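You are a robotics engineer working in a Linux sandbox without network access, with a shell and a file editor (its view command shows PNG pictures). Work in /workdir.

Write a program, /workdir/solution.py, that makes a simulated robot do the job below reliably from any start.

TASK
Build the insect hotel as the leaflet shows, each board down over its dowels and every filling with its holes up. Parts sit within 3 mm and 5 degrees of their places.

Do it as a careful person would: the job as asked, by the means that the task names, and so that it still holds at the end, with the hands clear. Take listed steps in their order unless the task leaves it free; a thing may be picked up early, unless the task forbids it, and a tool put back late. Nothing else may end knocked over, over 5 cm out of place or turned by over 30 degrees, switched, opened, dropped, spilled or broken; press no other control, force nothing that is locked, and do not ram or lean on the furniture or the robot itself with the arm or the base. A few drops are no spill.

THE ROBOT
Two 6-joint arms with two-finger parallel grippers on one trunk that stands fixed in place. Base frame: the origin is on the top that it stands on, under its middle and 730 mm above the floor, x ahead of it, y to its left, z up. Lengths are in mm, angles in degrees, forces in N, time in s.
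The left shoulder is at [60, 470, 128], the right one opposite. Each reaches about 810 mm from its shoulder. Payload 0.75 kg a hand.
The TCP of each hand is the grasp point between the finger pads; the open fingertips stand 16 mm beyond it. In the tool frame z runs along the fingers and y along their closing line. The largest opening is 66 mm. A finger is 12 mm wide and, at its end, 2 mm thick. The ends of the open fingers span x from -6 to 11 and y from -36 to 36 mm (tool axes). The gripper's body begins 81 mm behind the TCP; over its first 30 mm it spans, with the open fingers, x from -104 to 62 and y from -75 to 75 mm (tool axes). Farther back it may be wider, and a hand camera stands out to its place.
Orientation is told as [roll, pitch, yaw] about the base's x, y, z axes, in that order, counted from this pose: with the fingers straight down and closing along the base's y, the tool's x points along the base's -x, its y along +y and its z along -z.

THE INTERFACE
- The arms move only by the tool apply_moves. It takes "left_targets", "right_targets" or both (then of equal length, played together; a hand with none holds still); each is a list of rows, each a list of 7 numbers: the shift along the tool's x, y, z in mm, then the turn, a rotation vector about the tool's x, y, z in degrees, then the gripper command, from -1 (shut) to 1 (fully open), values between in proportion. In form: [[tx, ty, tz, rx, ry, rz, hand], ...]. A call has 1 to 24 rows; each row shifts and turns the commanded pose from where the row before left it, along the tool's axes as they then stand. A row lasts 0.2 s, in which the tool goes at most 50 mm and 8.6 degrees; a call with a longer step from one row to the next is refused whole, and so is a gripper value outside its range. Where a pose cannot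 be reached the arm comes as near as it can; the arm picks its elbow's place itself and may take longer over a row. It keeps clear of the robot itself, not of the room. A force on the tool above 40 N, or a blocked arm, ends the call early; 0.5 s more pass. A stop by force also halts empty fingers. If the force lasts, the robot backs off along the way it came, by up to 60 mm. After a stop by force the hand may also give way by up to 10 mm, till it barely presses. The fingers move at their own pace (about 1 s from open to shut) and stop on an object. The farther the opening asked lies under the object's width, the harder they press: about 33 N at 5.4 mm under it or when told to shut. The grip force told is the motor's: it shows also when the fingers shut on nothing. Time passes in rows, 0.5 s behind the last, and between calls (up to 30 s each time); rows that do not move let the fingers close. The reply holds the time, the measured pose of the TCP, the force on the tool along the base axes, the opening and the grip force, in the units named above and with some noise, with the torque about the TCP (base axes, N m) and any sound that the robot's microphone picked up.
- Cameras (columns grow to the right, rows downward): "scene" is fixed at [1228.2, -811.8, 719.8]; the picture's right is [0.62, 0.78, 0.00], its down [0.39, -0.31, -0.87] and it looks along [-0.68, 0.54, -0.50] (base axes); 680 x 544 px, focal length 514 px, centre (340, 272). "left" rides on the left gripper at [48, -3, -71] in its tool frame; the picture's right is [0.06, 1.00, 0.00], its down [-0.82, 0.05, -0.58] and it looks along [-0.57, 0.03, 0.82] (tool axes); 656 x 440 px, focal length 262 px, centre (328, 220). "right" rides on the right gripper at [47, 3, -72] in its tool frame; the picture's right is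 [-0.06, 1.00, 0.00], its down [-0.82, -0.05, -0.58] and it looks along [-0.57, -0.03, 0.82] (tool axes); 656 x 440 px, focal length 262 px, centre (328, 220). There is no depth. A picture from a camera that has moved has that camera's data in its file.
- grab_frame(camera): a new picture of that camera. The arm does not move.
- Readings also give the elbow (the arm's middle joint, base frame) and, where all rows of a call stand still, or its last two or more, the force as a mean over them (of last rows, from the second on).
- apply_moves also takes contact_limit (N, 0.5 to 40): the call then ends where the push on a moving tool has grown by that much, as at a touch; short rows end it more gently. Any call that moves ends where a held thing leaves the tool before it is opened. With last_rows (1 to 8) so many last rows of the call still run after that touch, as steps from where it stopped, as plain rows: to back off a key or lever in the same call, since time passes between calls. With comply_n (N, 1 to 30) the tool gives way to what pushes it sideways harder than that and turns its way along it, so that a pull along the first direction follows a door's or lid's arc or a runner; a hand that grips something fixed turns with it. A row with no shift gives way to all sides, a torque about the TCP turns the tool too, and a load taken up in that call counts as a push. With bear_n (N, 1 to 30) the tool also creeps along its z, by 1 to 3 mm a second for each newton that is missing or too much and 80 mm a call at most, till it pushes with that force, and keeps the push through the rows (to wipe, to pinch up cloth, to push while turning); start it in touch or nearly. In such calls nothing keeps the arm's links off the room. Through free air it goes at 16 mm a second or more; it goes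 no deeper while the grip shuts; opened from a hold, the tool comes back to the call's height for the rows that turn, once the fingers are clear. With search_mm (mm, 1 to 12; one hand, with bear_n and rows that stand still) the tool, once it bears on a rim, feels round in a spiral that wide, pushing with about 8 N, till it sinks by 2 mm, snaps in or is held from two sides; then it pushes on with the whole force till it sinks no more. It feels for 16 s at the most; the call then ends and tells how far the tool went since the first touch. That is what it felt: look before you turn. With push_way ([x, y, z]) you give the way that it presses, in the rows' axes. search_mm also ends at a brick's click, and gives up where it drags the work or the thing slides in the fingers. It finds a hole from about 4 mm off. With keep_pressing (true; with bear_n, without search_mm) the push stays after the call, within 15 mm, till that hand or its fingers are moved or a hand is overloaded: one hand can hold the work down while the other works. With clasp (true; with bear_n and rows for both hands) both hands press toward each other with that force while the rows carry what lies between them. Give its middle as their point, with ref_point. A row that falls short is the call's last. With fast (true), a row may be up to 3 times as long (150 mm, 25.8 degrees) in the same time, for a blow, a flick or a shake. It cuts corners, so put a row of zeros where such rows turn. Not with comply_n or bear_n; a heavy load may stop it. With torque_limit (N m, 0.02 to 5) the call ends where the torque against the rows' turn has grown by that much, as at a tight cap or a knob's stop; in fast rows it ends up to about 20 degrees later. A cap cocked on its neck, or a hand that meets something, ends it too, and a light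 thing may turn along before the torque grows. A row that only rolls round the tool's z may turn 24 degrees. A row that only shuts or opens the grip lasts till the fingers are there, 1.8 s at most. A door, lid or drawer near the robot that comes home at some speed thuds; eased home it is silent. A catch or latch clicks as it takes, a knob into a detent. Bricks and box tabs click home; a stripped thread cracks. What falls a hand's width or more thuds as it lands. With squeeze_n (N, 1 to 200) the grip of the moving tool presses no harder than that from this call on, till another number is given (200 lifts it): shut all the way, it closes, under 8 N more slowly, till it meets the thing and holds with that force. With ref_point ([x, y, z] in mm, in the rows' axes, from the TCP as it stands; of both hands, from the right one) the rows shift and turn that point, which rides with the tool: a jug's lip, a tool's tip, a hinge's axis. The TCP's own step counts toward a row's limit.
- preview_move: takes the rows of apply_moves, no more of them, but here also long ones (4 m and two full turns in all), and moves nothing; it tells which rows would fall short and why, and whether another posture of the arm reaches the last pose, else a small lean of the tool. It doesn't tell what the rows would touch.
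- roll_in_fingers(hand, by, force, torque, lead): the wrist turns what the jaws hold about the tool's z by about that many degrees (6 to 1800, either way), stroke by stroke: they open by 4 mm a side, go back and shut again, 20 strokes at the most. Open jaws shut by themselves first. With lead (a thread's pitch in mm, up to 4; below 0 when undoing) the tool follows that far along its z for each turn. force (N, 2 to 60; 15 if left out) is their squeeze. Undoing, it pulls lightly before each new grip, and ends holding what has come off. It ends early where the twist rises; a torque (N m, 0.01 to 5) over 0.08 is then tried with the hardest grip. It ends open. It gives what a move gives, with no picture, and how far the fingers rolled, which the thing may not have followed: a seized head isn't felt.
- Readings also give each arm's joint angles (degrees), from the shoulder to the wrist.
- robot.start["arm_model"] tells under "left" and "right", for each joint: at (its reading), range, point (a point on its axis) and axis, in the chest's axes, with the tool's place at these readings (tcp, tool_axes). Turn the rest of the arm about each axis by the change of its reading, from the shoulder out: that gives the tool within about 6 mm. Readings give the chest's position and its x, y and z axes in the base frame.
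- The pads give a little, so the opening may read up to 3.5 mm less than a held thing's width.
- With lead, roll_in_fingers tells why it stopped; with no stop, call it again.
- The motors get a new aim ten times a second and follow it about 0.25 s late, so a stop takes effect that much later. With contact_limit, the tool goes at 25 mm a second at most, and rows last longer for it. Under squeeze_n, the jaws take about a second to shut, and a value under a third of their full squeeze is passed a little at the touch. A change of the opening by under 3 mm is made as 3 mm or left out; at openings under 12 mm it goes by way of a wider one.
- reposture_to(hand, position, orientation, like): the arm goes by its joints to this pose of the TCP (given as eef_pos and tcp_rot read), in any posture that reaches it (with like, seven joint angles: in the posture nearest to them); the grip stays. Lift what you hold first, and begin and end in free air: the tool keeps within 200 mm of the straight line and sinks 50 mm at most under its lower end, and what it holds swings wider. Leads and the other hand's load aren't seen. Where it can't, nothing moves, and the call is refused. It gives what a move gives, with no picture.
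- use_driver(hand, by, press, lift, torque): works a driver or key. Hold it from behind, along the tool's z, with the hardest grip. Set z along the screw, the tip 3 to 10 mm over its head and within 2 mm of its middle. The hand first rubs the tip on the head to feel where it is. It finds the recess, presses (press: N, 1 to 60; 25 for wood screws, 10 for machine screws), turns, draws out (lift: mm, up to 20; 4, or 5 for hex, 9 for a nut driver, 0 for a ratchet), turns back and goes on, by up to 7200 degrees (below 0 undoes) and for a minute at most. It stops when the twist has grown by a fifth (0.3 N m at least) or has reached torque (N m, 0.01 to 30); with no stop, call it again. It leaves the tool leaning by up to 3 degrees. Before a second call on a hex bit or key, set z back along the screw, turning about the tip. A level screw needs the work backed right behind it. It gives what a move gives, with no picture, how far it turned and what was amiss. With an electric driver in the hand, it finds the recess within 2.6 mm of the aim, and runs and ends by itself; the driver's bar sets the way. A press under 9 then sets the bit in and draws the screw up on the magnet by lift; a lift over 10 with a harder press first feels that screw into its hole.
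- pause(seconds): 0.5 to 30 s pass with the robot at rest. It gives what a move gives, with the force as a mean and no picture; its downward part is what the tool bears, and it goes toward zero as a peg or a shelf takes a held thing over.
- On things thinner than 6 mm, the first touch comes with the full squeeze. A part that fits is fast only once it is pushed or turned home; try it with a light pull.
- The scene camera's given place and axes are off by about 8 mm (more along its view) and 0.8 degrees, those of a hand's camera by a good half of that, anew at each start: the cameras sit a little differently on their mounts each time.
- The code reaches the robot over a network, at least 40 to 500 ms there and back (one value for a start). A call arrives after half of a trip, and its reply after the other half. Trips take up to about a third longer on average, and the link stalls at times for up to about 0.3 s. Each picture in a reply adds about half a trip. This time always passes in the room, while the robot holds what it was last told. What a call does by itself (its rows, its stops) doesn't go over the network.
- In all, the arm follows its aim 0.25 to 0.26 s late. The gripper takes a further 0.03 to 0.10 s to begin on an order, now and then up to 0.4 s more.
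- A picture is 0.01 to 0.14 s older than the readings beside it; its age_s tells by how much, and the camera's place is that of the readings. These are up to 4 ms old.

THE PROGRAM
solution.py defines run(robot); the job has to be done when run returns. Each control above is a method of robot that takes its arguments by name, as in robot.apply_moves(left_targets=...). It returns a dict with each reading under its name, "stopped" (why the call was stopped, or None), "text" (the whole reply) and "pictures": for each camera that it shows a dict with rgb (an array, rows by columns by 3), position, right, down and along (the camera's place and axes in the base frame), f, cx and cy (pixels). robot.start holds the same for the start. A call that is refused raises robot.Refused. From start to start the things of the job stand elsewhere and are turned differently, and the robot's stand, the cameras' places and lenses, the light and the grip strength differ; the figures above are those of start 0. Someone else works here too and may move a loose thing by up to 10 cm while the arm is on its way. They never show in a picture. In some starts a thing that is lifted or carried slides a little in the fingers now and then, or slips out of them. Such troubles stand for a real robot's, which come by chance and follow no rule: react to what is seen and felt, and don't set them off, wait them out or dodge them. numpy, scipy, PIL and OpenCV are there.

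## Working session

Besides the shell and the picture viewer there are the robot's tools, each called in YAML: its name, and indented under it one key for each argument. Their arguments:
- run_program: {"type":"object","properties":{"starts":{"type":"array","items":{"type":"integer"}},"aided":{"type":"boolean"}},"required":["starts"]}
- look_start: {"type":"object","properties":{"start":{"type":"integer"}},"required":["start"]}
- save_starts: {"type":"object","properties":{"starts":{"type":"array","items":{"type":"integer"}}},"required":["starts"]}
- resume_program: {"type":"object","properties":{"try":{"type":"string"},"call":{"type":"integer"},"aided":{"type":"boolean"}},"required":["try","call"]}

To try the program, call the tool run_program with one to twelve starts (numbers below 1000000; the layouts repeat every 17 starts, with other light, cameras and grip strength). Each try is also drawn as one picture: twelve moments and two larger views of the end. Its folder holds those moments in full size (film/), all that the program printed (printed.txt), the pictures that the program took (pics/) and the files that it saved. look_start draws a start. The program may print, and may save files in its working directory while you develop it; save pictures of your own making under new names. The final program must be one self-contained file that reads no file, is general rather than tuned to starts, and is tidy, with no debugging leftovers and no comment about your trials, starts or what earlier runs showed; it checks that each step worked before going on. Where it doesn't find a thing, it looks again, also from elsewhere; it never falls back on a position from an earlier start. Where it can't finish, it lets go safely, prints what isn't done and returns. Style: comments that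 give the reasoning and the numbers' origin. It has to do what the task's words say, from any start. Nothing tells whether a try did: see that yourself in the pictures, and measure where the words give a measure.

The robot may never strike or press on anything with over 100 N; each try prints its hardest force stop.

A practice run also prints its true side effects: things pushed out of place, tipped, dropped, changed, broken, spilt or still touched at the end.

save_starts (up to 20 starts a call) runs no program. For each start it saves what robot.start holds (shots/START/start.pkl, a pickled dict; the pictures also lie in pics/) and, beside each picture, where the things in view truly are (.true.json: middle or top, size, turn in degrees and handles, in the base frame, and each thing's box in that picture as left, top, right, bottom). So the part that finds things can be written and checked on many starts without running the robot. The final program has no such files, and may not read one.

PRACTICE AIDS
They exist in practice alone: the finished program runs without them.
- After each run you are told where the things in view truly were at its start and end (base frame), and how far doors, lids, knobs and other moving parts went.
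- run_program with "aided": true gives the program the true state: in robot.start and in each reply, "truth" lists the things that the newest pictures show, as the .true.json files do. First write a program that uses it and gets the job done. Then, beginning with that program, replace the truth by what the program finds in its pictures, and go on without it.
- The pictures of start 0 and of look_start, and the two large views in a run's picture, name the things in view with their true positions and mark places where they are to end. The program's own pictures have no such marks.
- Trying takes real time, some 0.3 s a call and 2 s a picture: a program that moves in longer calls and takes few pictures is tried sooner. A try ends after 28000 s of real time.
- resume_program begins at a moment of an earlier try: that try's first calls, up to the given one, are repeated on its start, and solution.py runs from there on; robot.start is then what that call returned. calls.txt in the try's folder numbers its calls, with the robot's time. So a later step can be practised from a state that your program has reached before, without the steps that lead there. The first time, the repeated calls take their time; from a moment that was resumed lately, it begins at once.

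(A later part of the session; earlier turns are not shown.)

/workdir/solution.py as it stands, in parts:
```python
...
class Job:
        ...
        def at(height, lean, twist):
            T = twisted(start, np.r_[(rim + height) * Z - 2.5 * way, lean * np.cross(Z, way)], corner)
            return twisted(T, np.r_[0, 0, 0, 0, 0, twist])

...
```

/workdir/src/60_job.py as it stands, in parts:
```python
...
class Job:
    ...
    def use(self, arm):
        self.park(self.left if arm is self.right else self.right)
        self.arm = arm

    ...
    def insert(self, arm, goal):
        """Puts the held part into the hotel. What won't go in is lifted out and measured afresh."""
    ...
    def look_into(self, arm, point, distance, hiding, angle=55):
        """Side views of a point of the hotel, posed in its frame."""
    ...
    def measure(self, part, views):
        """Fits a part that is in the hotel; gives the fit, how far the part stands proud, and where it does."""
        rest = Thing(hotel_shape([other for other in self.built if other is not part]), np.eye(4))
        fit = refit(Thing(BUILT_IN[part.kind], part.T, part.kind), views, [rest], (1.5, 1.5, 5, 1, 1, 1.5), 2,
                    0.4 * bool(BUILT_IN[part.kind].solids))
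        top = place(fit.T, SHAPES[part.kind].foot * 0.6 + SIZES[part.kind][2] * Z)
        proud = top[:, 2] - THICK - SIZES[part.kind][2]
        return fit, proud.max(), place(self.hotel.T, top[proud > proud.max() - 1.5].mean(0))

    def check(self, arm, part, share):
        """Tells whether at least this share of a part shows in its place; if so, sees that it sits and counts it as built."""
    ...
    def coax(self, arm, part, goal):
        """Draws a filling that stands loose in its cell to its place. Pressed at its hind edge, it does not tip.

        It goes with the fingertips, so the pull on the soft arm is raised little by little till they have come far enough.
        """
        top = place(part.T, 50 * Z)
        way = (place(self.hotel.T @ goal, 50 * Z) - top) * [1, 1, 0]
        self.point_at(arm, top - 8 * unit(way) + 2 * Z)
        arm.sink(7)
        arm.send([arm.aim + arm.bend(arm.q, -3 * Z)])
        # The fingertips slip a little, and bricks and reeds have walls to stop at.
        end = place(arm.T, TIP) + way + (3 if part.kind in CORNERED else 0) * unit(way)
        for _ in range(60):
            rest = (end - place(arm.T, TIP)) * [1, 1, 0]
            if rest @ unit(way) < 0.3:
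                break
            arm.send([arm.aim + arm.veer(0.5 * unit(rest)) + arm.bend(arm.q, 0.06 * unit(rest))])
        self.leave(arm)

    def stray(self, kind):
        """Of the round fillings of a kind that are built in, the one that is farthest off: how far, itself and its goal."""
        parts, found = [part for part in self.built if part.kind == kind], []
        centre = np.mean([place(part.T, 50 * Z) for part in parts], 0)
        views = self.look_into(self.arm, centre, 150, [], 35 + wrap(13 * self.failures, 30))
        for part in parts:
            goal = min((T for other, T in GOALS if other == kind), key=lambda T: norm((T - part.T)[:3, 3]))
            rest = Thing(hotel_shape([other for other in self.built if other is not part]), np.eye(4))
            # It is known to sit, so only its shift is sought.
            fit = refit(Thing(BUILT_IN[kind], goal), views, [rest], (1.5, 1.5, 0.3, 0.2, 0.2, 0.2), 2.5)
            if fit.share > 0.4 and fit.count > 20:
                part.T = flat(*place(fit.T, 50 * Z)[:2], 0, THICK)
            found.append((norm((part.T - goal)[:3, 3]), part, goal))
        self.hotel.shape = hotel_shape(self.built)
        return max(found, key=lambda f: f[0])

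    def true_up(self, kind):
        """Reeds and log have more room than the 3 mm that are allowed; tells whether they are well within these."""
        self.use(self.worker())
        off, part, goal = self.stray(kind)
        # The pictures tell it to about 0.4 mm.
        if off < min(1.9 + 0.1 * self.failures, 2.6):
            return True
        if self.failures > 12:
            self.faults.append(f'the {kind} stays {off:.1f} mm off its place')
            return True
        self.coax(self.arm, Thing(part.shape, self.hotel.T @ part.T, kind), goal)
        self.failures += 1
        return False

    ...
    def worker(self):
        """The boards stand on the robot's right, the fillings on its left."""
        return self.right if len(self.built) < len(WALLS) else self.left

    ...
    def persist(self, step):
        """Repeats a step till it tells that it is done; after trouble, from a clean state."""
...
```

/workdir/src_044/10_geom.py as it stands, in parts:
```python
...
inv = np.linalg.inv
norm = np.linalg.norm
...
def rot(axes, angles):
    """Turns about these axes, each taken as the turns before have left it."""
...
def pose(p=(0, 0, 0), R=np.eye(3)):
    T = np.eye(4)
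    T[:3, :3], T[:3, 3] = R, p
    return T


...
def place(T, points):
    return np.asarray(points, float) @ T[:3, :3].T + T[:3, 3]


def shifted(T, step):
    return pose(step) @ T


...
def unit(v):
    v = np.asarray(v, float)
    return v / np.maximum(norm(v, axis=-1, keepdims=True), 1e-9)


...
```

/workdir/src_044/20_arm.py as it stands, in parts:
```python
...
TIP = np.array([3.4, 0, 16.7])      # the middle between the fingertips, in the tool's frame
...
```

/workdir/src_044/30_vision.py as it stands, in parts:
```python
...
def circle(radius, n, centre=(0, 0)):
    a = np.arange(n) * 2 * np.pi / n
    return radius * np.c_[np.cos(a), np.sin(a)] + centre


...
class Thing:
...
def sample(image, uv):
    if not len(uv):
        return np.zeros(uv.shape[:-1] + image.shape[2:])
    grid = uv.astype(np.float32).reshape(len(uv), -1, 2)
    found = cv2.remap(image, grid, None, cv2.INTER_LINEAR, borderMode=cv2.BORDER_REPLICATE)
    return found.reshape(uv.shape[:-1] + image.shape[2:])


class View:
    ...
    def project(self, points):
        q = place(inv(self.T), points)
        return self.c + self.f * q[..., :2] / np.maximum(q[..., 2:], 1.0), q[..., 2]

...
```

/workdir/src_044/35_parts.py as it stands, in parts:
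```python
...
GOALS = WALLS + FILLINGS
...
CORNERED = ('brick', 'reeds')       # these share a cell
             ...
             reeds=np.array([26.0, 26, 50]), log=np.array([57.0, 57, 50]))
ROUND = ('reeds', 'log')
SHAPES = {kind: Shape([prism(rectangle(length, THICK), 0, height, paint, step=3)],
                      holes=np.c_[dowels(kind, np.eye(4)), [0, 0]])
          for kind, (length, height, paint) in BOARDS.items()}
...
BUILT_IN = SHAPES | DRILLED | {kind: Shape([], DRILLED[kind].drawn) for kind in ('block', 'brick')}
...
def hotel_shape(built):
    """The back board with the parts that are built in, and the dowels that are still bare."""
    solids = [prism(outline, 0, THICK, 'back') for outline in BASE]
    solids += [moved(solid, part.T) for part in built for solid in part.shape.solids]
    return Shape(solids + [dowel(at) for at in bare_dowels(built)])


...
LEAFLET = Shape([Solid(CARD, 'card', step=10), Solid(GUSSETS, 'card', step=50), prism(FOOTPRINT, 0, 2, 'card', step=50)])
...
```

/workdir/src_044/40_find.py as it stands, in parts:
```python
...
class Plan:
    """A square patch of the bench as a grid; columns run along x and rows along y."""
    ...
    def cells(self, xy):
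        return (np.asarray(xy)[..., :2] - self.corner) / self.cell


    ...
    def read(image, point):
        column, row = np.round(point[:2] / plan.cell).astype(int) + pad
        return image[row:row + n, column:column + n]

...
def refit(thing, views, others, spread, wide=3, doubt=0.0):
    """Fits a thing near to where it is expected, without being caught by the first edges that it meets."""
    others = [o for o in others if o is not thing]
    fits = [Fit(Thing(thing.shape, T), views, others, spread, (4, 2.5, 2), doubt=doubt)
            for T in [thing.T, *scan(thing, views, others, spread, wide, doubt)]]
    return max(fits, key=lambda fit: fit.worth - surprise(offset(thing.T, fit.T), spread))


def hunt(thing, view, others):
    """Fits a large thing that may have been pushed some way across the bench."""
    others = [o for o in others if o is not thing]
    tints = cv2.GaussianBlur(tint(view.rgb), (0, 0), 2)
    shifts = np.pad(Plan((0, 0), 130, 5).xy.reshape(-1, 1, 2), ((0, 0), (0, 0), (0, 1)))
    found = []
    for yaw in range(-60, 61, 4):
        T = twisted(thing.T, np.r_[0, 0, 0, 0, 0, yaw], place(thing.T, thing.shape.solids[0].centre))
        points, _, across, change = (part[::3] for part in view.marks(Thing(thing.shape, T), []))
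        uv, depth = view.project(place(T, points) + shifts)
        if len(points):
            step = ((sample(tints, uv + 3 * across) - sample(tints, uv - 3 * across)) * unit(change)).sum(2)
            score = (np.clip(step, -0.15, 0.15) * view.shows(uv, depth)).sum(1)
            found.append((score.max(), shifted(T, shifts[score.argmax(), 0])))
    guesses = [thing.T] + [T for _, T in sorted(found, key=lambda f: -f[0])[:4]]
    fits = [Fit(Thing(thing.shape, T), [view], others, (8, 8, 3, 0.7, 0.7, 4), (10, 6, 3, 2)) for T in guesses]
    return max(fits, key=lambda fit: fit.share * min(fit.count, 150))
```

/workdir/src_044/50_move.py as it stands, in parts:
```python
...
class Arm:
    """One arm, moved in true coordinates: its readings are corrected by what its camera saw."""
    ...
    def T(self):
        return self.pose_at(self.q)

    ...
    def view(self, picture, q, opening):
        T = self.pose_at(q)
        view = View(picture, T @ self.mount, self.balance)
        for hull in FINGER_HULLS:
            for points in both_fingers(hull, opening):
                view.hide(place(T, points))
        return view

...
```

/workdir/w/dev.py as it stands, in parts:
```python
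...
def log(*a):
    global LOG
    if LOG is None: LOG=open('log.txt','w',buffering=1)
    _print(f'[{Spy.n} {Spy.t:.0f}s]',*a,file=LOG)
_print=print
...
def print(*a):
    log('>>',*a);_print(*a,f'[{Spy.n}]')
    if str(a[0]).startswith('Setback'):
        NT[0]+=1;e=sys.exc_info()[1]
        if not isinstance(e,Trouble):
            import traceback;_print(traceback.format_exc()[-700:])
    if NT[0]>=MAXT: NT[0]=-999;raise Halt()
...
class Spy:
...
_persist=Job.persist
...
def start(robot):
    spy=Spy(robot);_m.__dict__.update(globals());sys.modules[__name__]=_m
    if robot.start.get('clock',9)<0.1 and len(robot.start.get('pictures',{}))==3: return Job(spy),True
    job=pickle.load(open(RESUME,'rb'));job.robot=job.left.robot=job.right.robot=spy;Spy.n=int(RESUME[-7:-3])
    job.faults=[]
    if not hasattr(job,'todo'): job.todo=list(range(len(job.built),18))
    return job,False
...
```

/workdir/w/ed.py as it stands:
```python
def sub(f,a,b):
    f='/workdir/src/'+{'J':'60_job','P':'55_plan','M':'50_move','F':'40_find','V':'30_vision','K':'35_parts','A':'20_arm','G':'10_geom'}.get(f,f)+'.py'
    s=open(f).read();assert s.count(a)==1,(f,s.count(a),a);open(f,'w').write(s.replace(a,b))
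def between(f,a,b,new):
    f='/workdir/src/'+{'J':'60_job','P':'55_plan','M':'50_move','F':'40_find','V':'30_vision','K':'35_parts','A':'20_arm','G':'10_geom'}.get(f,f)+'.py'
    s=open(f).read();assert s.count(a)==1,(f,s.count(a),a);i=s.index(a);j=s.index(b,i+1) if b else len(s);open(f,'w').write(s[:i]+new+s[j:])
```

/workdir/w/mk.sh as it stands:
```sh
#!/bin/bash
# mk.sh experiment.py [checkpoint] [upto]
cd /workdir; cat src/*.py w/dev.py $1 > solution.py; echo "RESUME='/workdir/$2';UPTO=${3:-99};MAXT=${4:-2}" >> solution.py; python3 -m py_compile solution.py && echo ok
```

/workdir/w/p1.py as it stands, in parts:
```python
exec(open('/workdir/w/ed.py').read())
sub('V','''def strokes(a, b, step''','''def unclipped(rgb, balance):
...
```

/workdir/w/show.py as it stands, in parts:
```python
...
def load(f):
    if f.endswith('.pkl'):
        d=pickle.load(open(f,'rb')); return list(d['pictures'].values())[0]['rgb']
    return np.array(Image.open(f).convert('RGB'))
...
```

View /workdir/w/t.png

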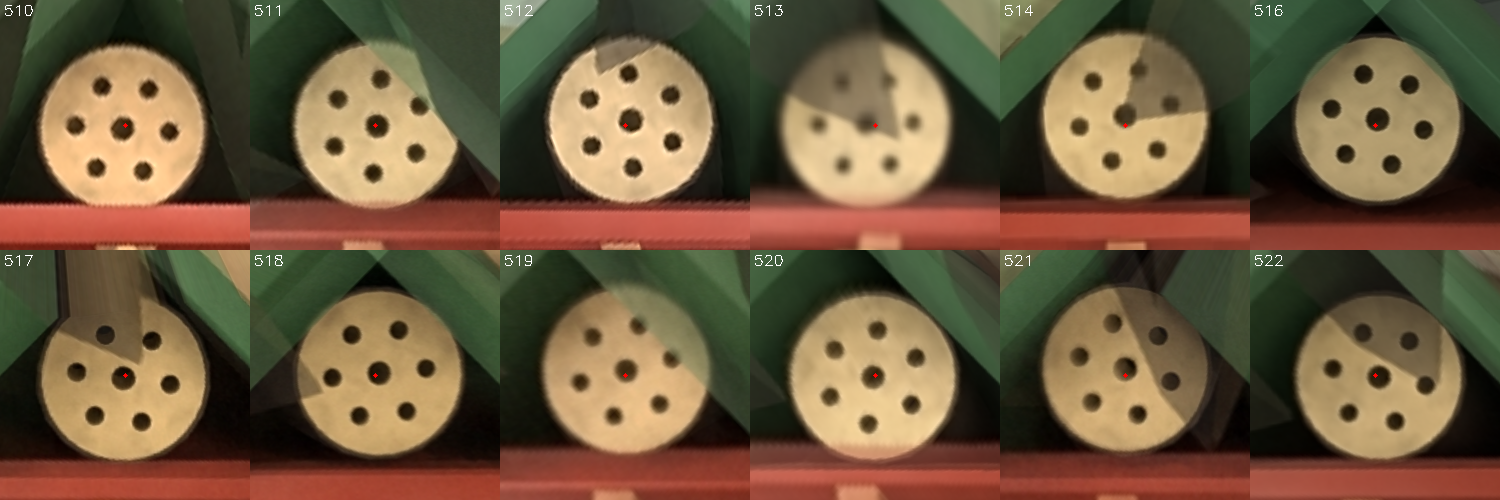

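```bash
cd /workdir; cat > /tmp/ed2.py <<'EOF'
s=open('/workdir/src/40_find.py').read()
new='''def hole_shift(views, T, pitch):
    """How far a round filling stands from a pose. Its top has one hole in the middle and six round it, pitch apart."""
    plan, shifts = Plan((0, 0), pitch + 7, 0.25), Plan((0, 0), 6, 0.25).xy.reshape(-1, 1, 2)
    # A hole is some 6 mm wide: it is dark just inside its rim and bright just outside.
    rings = plan.xy.reshape(-1, 1, 2) + np.r_[circle(2, 8), circle(3.5, 8)]
    points = place(T, np.dstack([rings, np.full(rings.shape[:2], 50)])).reshape(len(plan.xy), -1, 3)
    light = sum(np.log(sample(view.rgb, view.project(points)[0]).sum(2) + 30) for view in views)
    contrast = np.float32(light.reshape(*plan.xy.shape[:2], 2, 8).mean(3) @ (-1, 1))
    patterns = [np.r_[[(0, 0)], circle(pitch, 6) @ rot('Z', yaw)[:2, :2]] for yaw in range(0, 60, 2)]
    scores = np.max([sample(contrast, plan.cells(shifts + pattern)).mean(1) for pattern in patterns], 0)
    return np.r_[shifts[scores.argmax(), 0], 0]


def hunt('''
assert s.count('def hunt(')==1
s=s.replace('def hunt(',new);open('/workdir/src/40_find.py','w').write(s)
EOF
python3 /tmp/ed2.py; cat w/lib.py | head; cat > w/canes.py <<'EOF'
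exec(open('/workdir/w/lib.py').read())
import time
np.set_printoptions(precision=1,suppress=True,linewidth=200)
built=[Thing(SHAPES[k],T.copy(),k) for k,T in GOALS]
DATA=[(f,*pickle.load(open(f,'rb'))) for f in sorted(glob.glob('/tmp/end5*.pk'))]
E=[];D=[];t0=time.time()
for f,V,tr in DATA:
    V=[v for v in V if v.share>.5][-2:];row=[]
    for p in built[13:]:
        pitch=15 if p.kind=='log' else 8.1
        top=hole_shift(V,p.T,pitch)[:2]
        t=[a-p.T[:2,3] for a in tr if norm(a-p.T[:2,3])<8]
        if t: E.append(top-t[0])
        row.append(f'{top}'+(f'({t[0]})' if t else ''))
    rest=Thing(hotel_shape(built[:17]),np.eye(4))
    fit=refit(Thing(BUILT_IN['log'],p.T),V,[rest],(1.5,1.5,.3,.2,.2,.2),2.5)
    print(f[-6:-3],*row,'fit',(place(fit.T,50*Z)-place(p.T,50*Z))[:2],[hole_shift([v],p.T,15)[:2] for v in V])
print(np.mean(E,0).round(2).tolist(),np.std(E,0).round(2).tolist(),np.sort(norm(E,axis=1))[-5:],time.time()-t0)
EOF
export OMP_NUM_THREADS=1 OPENBLAS_NUM_THREADS=1; python3 w/canes.py; grep -n "^SETBACKS" -B2 src/*.py
```

```text
import sys,pickle,glob,time; sys.path.insert(0,'/workdir/w')
for f in sorted(glob.glob('/workdir/src/*.py')): exec(compile(open(f).read(),f,'exec'))
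import show
np.set_printoptions(suppress=True,precision=2,linewidth=170)
def overlay(v,things,others=(),gam=1.0):
    im=np.clip(255*(v.rgb/255)**gam,0,255).astype('u1').copy();im[v.hidden>0]//=2
    for t in things:
        P,uv,ac,ch=v.marks(t,[o for o in [*things,*others] if o is not t])
        if len(P):
            d,ok=v.seek(uv,ac,ch,2);ok=ok>.8
510 [-1.  -0.5]([-0.9 -0.9]) [-0.8  0.8] [ 0.5 -0.5] [-1.   0.8]([-1.3  0.4]) [-0.8 -1.2] fit [-0.9 -1.7] [array([-1.2, -1.2]), array([-0.5, -1.5])]
511 [-0.8 -0.5]([-0.6 -0.2]) [-0.8 -1. ] [ 0.2 -0.2] [-0.8 -1.5]([-1.1 -1.3]) [ 0.5 -0.5] fit [ 0.9 -0.5] [array([ 0.5, -0.8]), array([ 0.5, -0.2])]
512 [-0.2 -0.5] [-0.5  0.8]([-1.   0.7]) [0.8 2. ]([1.1 2.5]) [0.2 0.8] [1.8 1.2] fit [1.7 1.1] [array([1.8, 1.5]), array([1.8, 1. ])]
513 [-0.8  1. ]([-1.3  1.2]) [-0.8  0.8] [ 0.5 -0.8]([ 0.4 -1. ]) [0.5 0.8] [-3.   0.2] fit [-2.9  0.1] [array([-3.2,  0.2]), array([-2.8,  0.2])]
514 [0.5 0. ]([0.5 0.6]) [-0.5 -0.5] [0.5 0.2]([0.4 0.6]) [ 0.2 -0.2] [-0.2  2.8] fit [-0.2  2.7] [array([-0.2,  3. ]), array([0. , 2.8])]
516 [ 1.  -0.8] [1.2 0.2]([ 1.  -0.2]) [ 0.5 -0.8]([ 0.5 -0.4]) [0.8 0.5] [0.8 1.8] fit [0.7 1.6] [array([0.8, 1.8]), array([0.5, 1.8])]
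517 [-0.5 -0.5] [-0.8  0.2] [-1.5 -1. ]([-1.8 -1.3]) [-2.2 -0.8]([-2.  -1.2]) [-0.5 -1. ] fit [-0.6 -1.2] [array([-0.5, -1. ]), array([-0.5, -1. ])]
518 [-0.2 -0.8]([-0.9 -0.8]) [-0.5 -1.5] [-0.8 -0.8] [-1.5 -2. ]([-2.  -2.7]) [1.2 0.5] fit [1.1 0.4] [array([1.2, 0.2]), array([1. , 0.8])]
519 [-0.8 -0.5]([-1.1 -0.1]) [-0.5  0.5]([-0.7  0.9]) [-0.5 -1. ] [-1.5  0. ] [0.2 1. ] fit [0.5 1.3] [array([0., 1.]), array([0.5, 1.5])]
520 [-0.8 -0.2] [-0.8 -0.2]([-1.   0.4]) [ 0.2 -0.2] [ 0.  -0.5]([-0.6 -0.5]) [-0.8 -0.8] fit [-0.5 -0.9] [array([-0.8, -1. ]), array([-0.8, -0.5])]
521 [-0.5 -0.8] [-0.8 -1.8] [0.2 1. ]([-0.3  0.6]) [ 0.2 -0.2]([0. 0.]) [0. 2.] fit [0.3 1.7] [array([0. , 1.8]), array([0.2, 2.5])]
522 [-0.2 -0.2]([-0.4 -0.4]) [-0.8 -0.2] [-1.5 -1. ]([-1.8 -0.7]) [-0.8 -0.8] [ 1.2 -0.8] fit [ 1.3 -0.8] [array([ 1.2, -0.8]), array([ 1.2, -0.8])]
[0.23, -0.04] [0.27, 0.37] [0.6 0.6 0.7 0.7 0.9] 5.218984127044678
src/10_geom.py-32-
src/10_geom.py-33-# The latter two arise where a fit or a plan has nothing to go by.
src/10_geom.py:34:SETBACKS = (Trouble, ValueError, IndexError)
```

```bash
cd /workdir; cat > /tmp/ed3.py <<'EOF'
exec(open('/workdir/w/ed.py').read())
sub('F',"light = sum(np.log(sample(view.rgb, view.project(points)[0]).sum(2) + 30) for view in views)","light = np.sum([np.log(sample(view.rgb, view.project(points)[0]).sum(2) + 30) for view in views], 0)")
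s=open('/workdir/src/60_job.py').read()
a=s.index("            rest = Thing(hotel_shape([other for other in self.built if other is not part]), np.eye(4))\n            # It is known to sit");b=s.index("            found.append((norm((part.T - goal)")
s=s[:a]+"            part.T = shifted(goal, hole_shift(views, goal, HOLE_PITCH[kind]))\n"+s[b:]
s=s.replace("(3 if part.kind in CORNERED else 0) * unit(way)","(3 if part.kind in CORNERED else 1.5) * unit(way)")
s=s.replace("# The pictures tell it to about 0.4 mm.","# The pictures tell it to about 0.3 mm; the limit is eased where drawing does not help.")
open('/workdir/src/60_job.py','w').write(s)
s=open('/workdir/src/35_parts.py').read()
s=s.replace("ROUND = ('reeds', 'log')\n","ROUND = ('reeds', 'log')\nHOLE_PITCH = dict(reeds=8.1, log=15.0)\n")
open('/workdir/src/35_parts.py','w').write(s)
EOF
python3 /tmp/ed3.py
cat > w/e8.py <<'EOF'
_send=Arm.send
def send(s,aims,**k):
    _send(s,aims,**k)
    if sys._getframe(1).f_code.co_name=='coax': log('coax',place(s.T,TIP),s.force)
Arm.send=send
_coax=Job.coax
def coax(s,arm,part,goal):
    n=Spy.n;_coax(s,arm,part,goal);_print('   coax',part.kind,((inv(s.hotel.T)@part.T)-goal)[:2,3],Spy.n-n)
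Job.coax=coax
def run(robot):
    job,new=start(robot);job.leaflet.shape=LEAFLET;job.failures=0;arm=job.worker();job.use(arm)
    def fix(kind):
        _persist(job,functools.partial(job.true_up,kind));_print('fixed',kind,job.failures,[(p.T[:2,3]-min((T for o,T in GOALS if o==kind),key=lambda T:norm((T-p.T)[:3,3]))[:2,3]).round(1).tolist() for p in job.built if p.kind==kind],job.faults);job.failures=0
    try:
      for target in [(9,-3),(0,8),(-9,-3)]:
        off,part,goal=job.stray('log')
        _coax(job,arm,Thing(part.shape,job.hotel.T@part.T,'log'),shifted(goal,(*target,0)));fix('log')
      job.stray('reeds')
      for k in (13,14,16):
        part=job.built[k];goal=min((T for o,T in GOALS if o=='reeds'),key=lambda T:norm((T-part.T)[:3,3]));c=np.sign(goal[:3,3]-(33,-33,12))
        _coax(job,arm,Thing(part.shape,job.hotel.T@part.T,'reeds'),shifted(goal,-3*c));fix('reeds')
    except Trouble as e: _print('T',e)
EOF
ls runs/042_start347/*.pk | tail -4; bash w/mk.sh w/e8.py runs/042_start347/ck0757.pk 99 8
```

```text
runs/042_start347/ck0762.pk
runs/042_start347/ck0797.pk
runs/042_start347/ck0799.pk
runs/042_start347/shots.pk
ok
```

resume_program:
  try: "042_start347"
  call: 757

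```text
start 347: the program ran to its end; ended at 2024 s after 442 calls; force stops 0; side effects: none; picture: runs/048_start347/film.png
truly, at the start (base frame, mm): hotel back board middle [333.0, 17.0, 12.0], turned 38.0 degrees; hotel side board middle [188.0, -271.0, 37.0], turned 47.0 degrees; hotel side board middle [65.0, -156.0, 37.0], turned 47.0 degrees; hotel cross board middle [126.0, -214.0, 37.0], turned 47.0 degrees; hotel cross board middle [249.0, -328.0, 37.0], turned 47.0 degrees; hotel divider middle [291.0, -187.0, 37.0], turned 47.0 degrees; hotel divider middle [211.0, -112.0, 37.0], turned 47.0 degrees; hotel ceiling board middle [157.0, -242.0, 37.0], turned 47.0 degrees; long roof board middle [96.0, -185.0, 41.0], turned 47.0 degrees; short roof board middle [218.0, -300.0, 41.0], turned 47.0 degrees; drilled nest block middle [579.0, 16.0, 30.0], turned -137.0 degrees; drilled nest block middle [640.0, 292.0, 34.0], turned 114.0 degrees; clay nest brick middle [481.0, 320.0, 25.0], turned -137.0 degrees; clay nest brick middle [564.0, 254.0, 34.0], turned -135.0 degrees; reed bundle middle [660.0, 153.0, 34.0], turned 48.0 degrees; reed bundle middle [515.0, 184.0, 34.0], turned 133.0 degrees
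truly, at the end (base frame, mm): hotel back board middle [318.0, -3.0, 12.0], turned 80.0 degrees; hotel side board middle [380.0, 53.0, 40.0], turned 170.0 degrees; hotel side board middle [357.0, -77.0, 40.0], turned 170.0 degrees; hotel cross board middle [428.0, -23.0, 40.0], turned 80.0 degrees; hotel cross board middle [363.0, -11.0, 40.0], turned 80.0 degrees; hotel divider middle [395.0, -17.0, 40.0], turned -10.0 degrees; hotel divider middle [330.0, -5.0, 40.0], turned -10.0 degrees; hotel ceiling board middle [297.0, 0.0, 40.0], turned 80.0 degrees; long roof board middle [245.0, -33.0, 44.0], turned 125.0 degrees; short roof board middle [264.0, 53.0, 44.0], turned 35.0 degrees; drilled nest block middle [335.0, 27.0, 37.0], turned 170.0 degrees; drilled nest block middle [389.0, -50.0, 37.0], turned -10.0 degrees; clay nest brick middle [312.0, -35.0, 37.0], turned -100.0 degrees; clay nest brick middle [337.0, -40.0, 37.0], turned -100.0 degrees; reed bundle middle [390.0, 30.0, 37.0], turned 21.0 degrees; reed bundle middle [412.0, -1.0, 37.0], turned 114.0 degrees
   coax log [ 3.5 -2.3] 24
   coax log [ 2.5 -2. ] 22
   coax log [ 1.7 -1.5] 23
fixed log 3 [[1.2, -1.2]] []
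   coax log [-0.   2.8] 23
fixed log 1 [[-0.2, 1.8]] []
   coax log [-1.8  1. ] 22
fixed log 1 [[-1.2, 0.5]] []
   coax reeds [2. 2.] 20
fixed reeds 1 [[-1.0, -1.0], [0.5, 1.2], [0.0, 0.8], [-0.2, 0.2]] []
   coax reeds [-2.2  1.8] 24
fixed reeds 1 [[-0.8, -0.8], [-1.5, 0.0], [0.2, 0.8], [0.0, 0.5]] []
   coax reeds [-2.2 -2.5] 22
   coax reeds [-1.8 -1. ] 18
fixed reeds 2 [[-0.8, -0.8], [-0.5, -0.5], [-0.8, 0.0], [-0.8, -0.5]] []
```

```bash
cd /workdir; grep -E "STEP|CHECKPOINT" runs/042_start347/log.txt | tail -26 | paste - - | cut -c1-100
cat > w/e9.py <<'EOF'
_coax=Job.coax
def coax(s,arm,part,goal):
    n=Spy.n;_coax(s,arm,part,goal);_print('   coax',part.kind,((inv(s.hotel.T)@part.T)-goal)[:2,3],Spy.n-n)
Job.coax=coax
def run(robot):
    job,new=start(robot);job.leaflet.shape=LEAFLET;job.failures=0;arm=job.worker();job.use(arm)
    def trial(shift):
        part=job.built.pop();n=len(job.built);job.todo.insert(0,n);job.hotel.shape=hotel_shape(job.built);job.failures=0
        goal=min((T for o,T in GOALS if o==part.kind),key=lambda T:norm((T-part.T)[:3,3]));c=np.sign(goal[:3,3]-33*np.sign(goal[:3,3]))*[1,1,0]
        job.look_into(arm,place(goal,50*Z),170,[part])
        _coax(job,arm,Thing(part.shape,job.hotel.T@part.T,part.kind),shifted(goal,-c*shift))
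        ok=job.check(arm,Thing(SHAPES[part.kind],goal,part.kind),0.5);_print(part.kind,ok,(job.built[-1].T-goal)[:3,3])
    try:
        trial(np.array([0,12,0]));trial(np.array([0,20,0]))
        job.persist(job.advance);job.persist(job.advance)
        trial(np.array([8,0,0]));trial(np.array([9,9,0]))
    except Trouble as e: _print('T',e)
EOF
```

```text
[500 920s] STEP advance 10	[529 987s] CHECKPOINT 529
[529 987s] STEP advance 11	[559 1044s] CHECKPOINT 559
[559 1044s] STEP advance 12	[568 1062s] CHECKPOINT 568
[579 1088s] CHECKPOINT 579	[609 1150s] CHECKPOINT 609
[609 1150s] STEP advance 13	[638 1209s] CHECKPOINT 638
[638 1209s] STEP advance 14	[666 1266s] CHECKPOINT 666
[666 1266s] STEP advance 15	[695 1324s] CHECKPOINT 695
[695 1324s] STEP advance 16	[726 1384s] CHECKPOINT 726
[726 1384s] STEP advance 17	[757 1444s] CHECKPOINT 757
[757 1444s] STEP inspect 18	[761 1456s] CHECKPOINT 761
[761 1456s] STEP free_hand 18	[762 1460s] CHECKPOINT 762
[762 1460s] STEP return_leaflet 18	[797 1520s] CHECKPOINT 797
[797 1520s] STEP withdraw 18	[799 1527s] CHECKPOINT 799
```

```bash
cd /workdir; bash w/mk.sh w/e9.py runs/042_start347/ck0559.pk 99 8
```

```text
ok
```

resume_program:
  try: "042_start347"
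  call: 559

```text
start 347: the program ran to its end; ended at 1935 s after 438 calls; force stops 0; side effects: none; picture: runs/049_start347/film.png
truly, at the start (base frame, mm): hotel back board middle [333.0, 17.0, 12.0], turned 38.0 degrees; hotel side board middle [188.0, -271.0, 37.0], turned 47.0 degrees; hotel side board middle [65.0, -156.0, 37.0], turned 47.0 degrees; hotel cross board middle [126.0, -214.0, 37.0], turned 47.0 degrees; hotel cross board middle [249.0, -328.0, 37.0], turned 47.0 degrees; hotel divider middle [291.0, -187.0, 37.0], turned 47.0 degrees; hotel divider middle [211.0, -112.0, 37.0], turned 47.0 degrees; hotel ceiling board middle [157.0, -242.0, 37.0], turned 47.0 degrees; long roof board middle [96.0, -185.0, 41.0], turned 47.0 degrees; short roof board middle [218.0, -300.0, 41.0], turned 47.0 degrees; drilled nest block middle [579.0, 16.0, 30.0], turned -137.0 degrees; drilled nest block middle [640.0, 292.0, 34.0], turned 114.0 degrees; clay nest brick middle [481.0, 320.0, 25.0], turned -137.0 degrees; clay nest brick middle [564.0, 254.0, 34.0], turned -135.0 degrees; reed bundle middle [660.0, 153.0, 34.0], turned 48.0 degrees; reed bundle middle [515.0, 184.0, 34.0], turned 133.0 degrees
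truly, at the end (base frame, mm): hotel back board middle [303.0, -4.0, 12.0], turned 69.0 degrees; hotel side board middle [374.0, 40.0, 40.0], turned 159.0 degrees; hotel side board middle [328.0, -83.0, 40.0], turned 159.0 degrees; hotel cross board middle [407.0, -43.0, 40.0], turned 70.0 degrees; hotel cross board middle [345.0, -20.0, 40.0], turned 69.0 degrees; hotel divider middle [376.0, -31.0, 40.0], turned -21.0 degrees; hotel divider middle [314.0, -8.0, 40.0], turned -21.0 degrees; hotel ceiling board middle [283.0, 4.0, 40.0], turned 69.0 degrees; long roof board middle [226.0, -20.0, 44.0], turned 114.0 degrees; short roof board middle [261.0, 61.0, 44.0], turned 25.0 degrees; drilled nest block middle [326.0, 24.0, 37.0], turned 159.0 degrees; drilled nest block middle [365.0, -62.0, 37.0], turned -20.0 degrees; clay nest brick middle [291.0, -34.0, 37.0], turned 69.0 degrees; clay nest brick middle [316.0, -44.0, 37.0], turned -111.0 degrees; reed bundle middle [660.0, 153.0, 34.0], turned 48.0 degrees; reed bundle middle [515.0, 184.0, 34.0], turned 133.0 degrees
brick False [66.2 13.8  0. ]
block True [0.9 0.1 0. ]
Setback with 11 parts built in: the brick does not go in [755]
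brick True [0.6 0.6 0. ]
brick True [ 0.3 -1.1  0. ]
```

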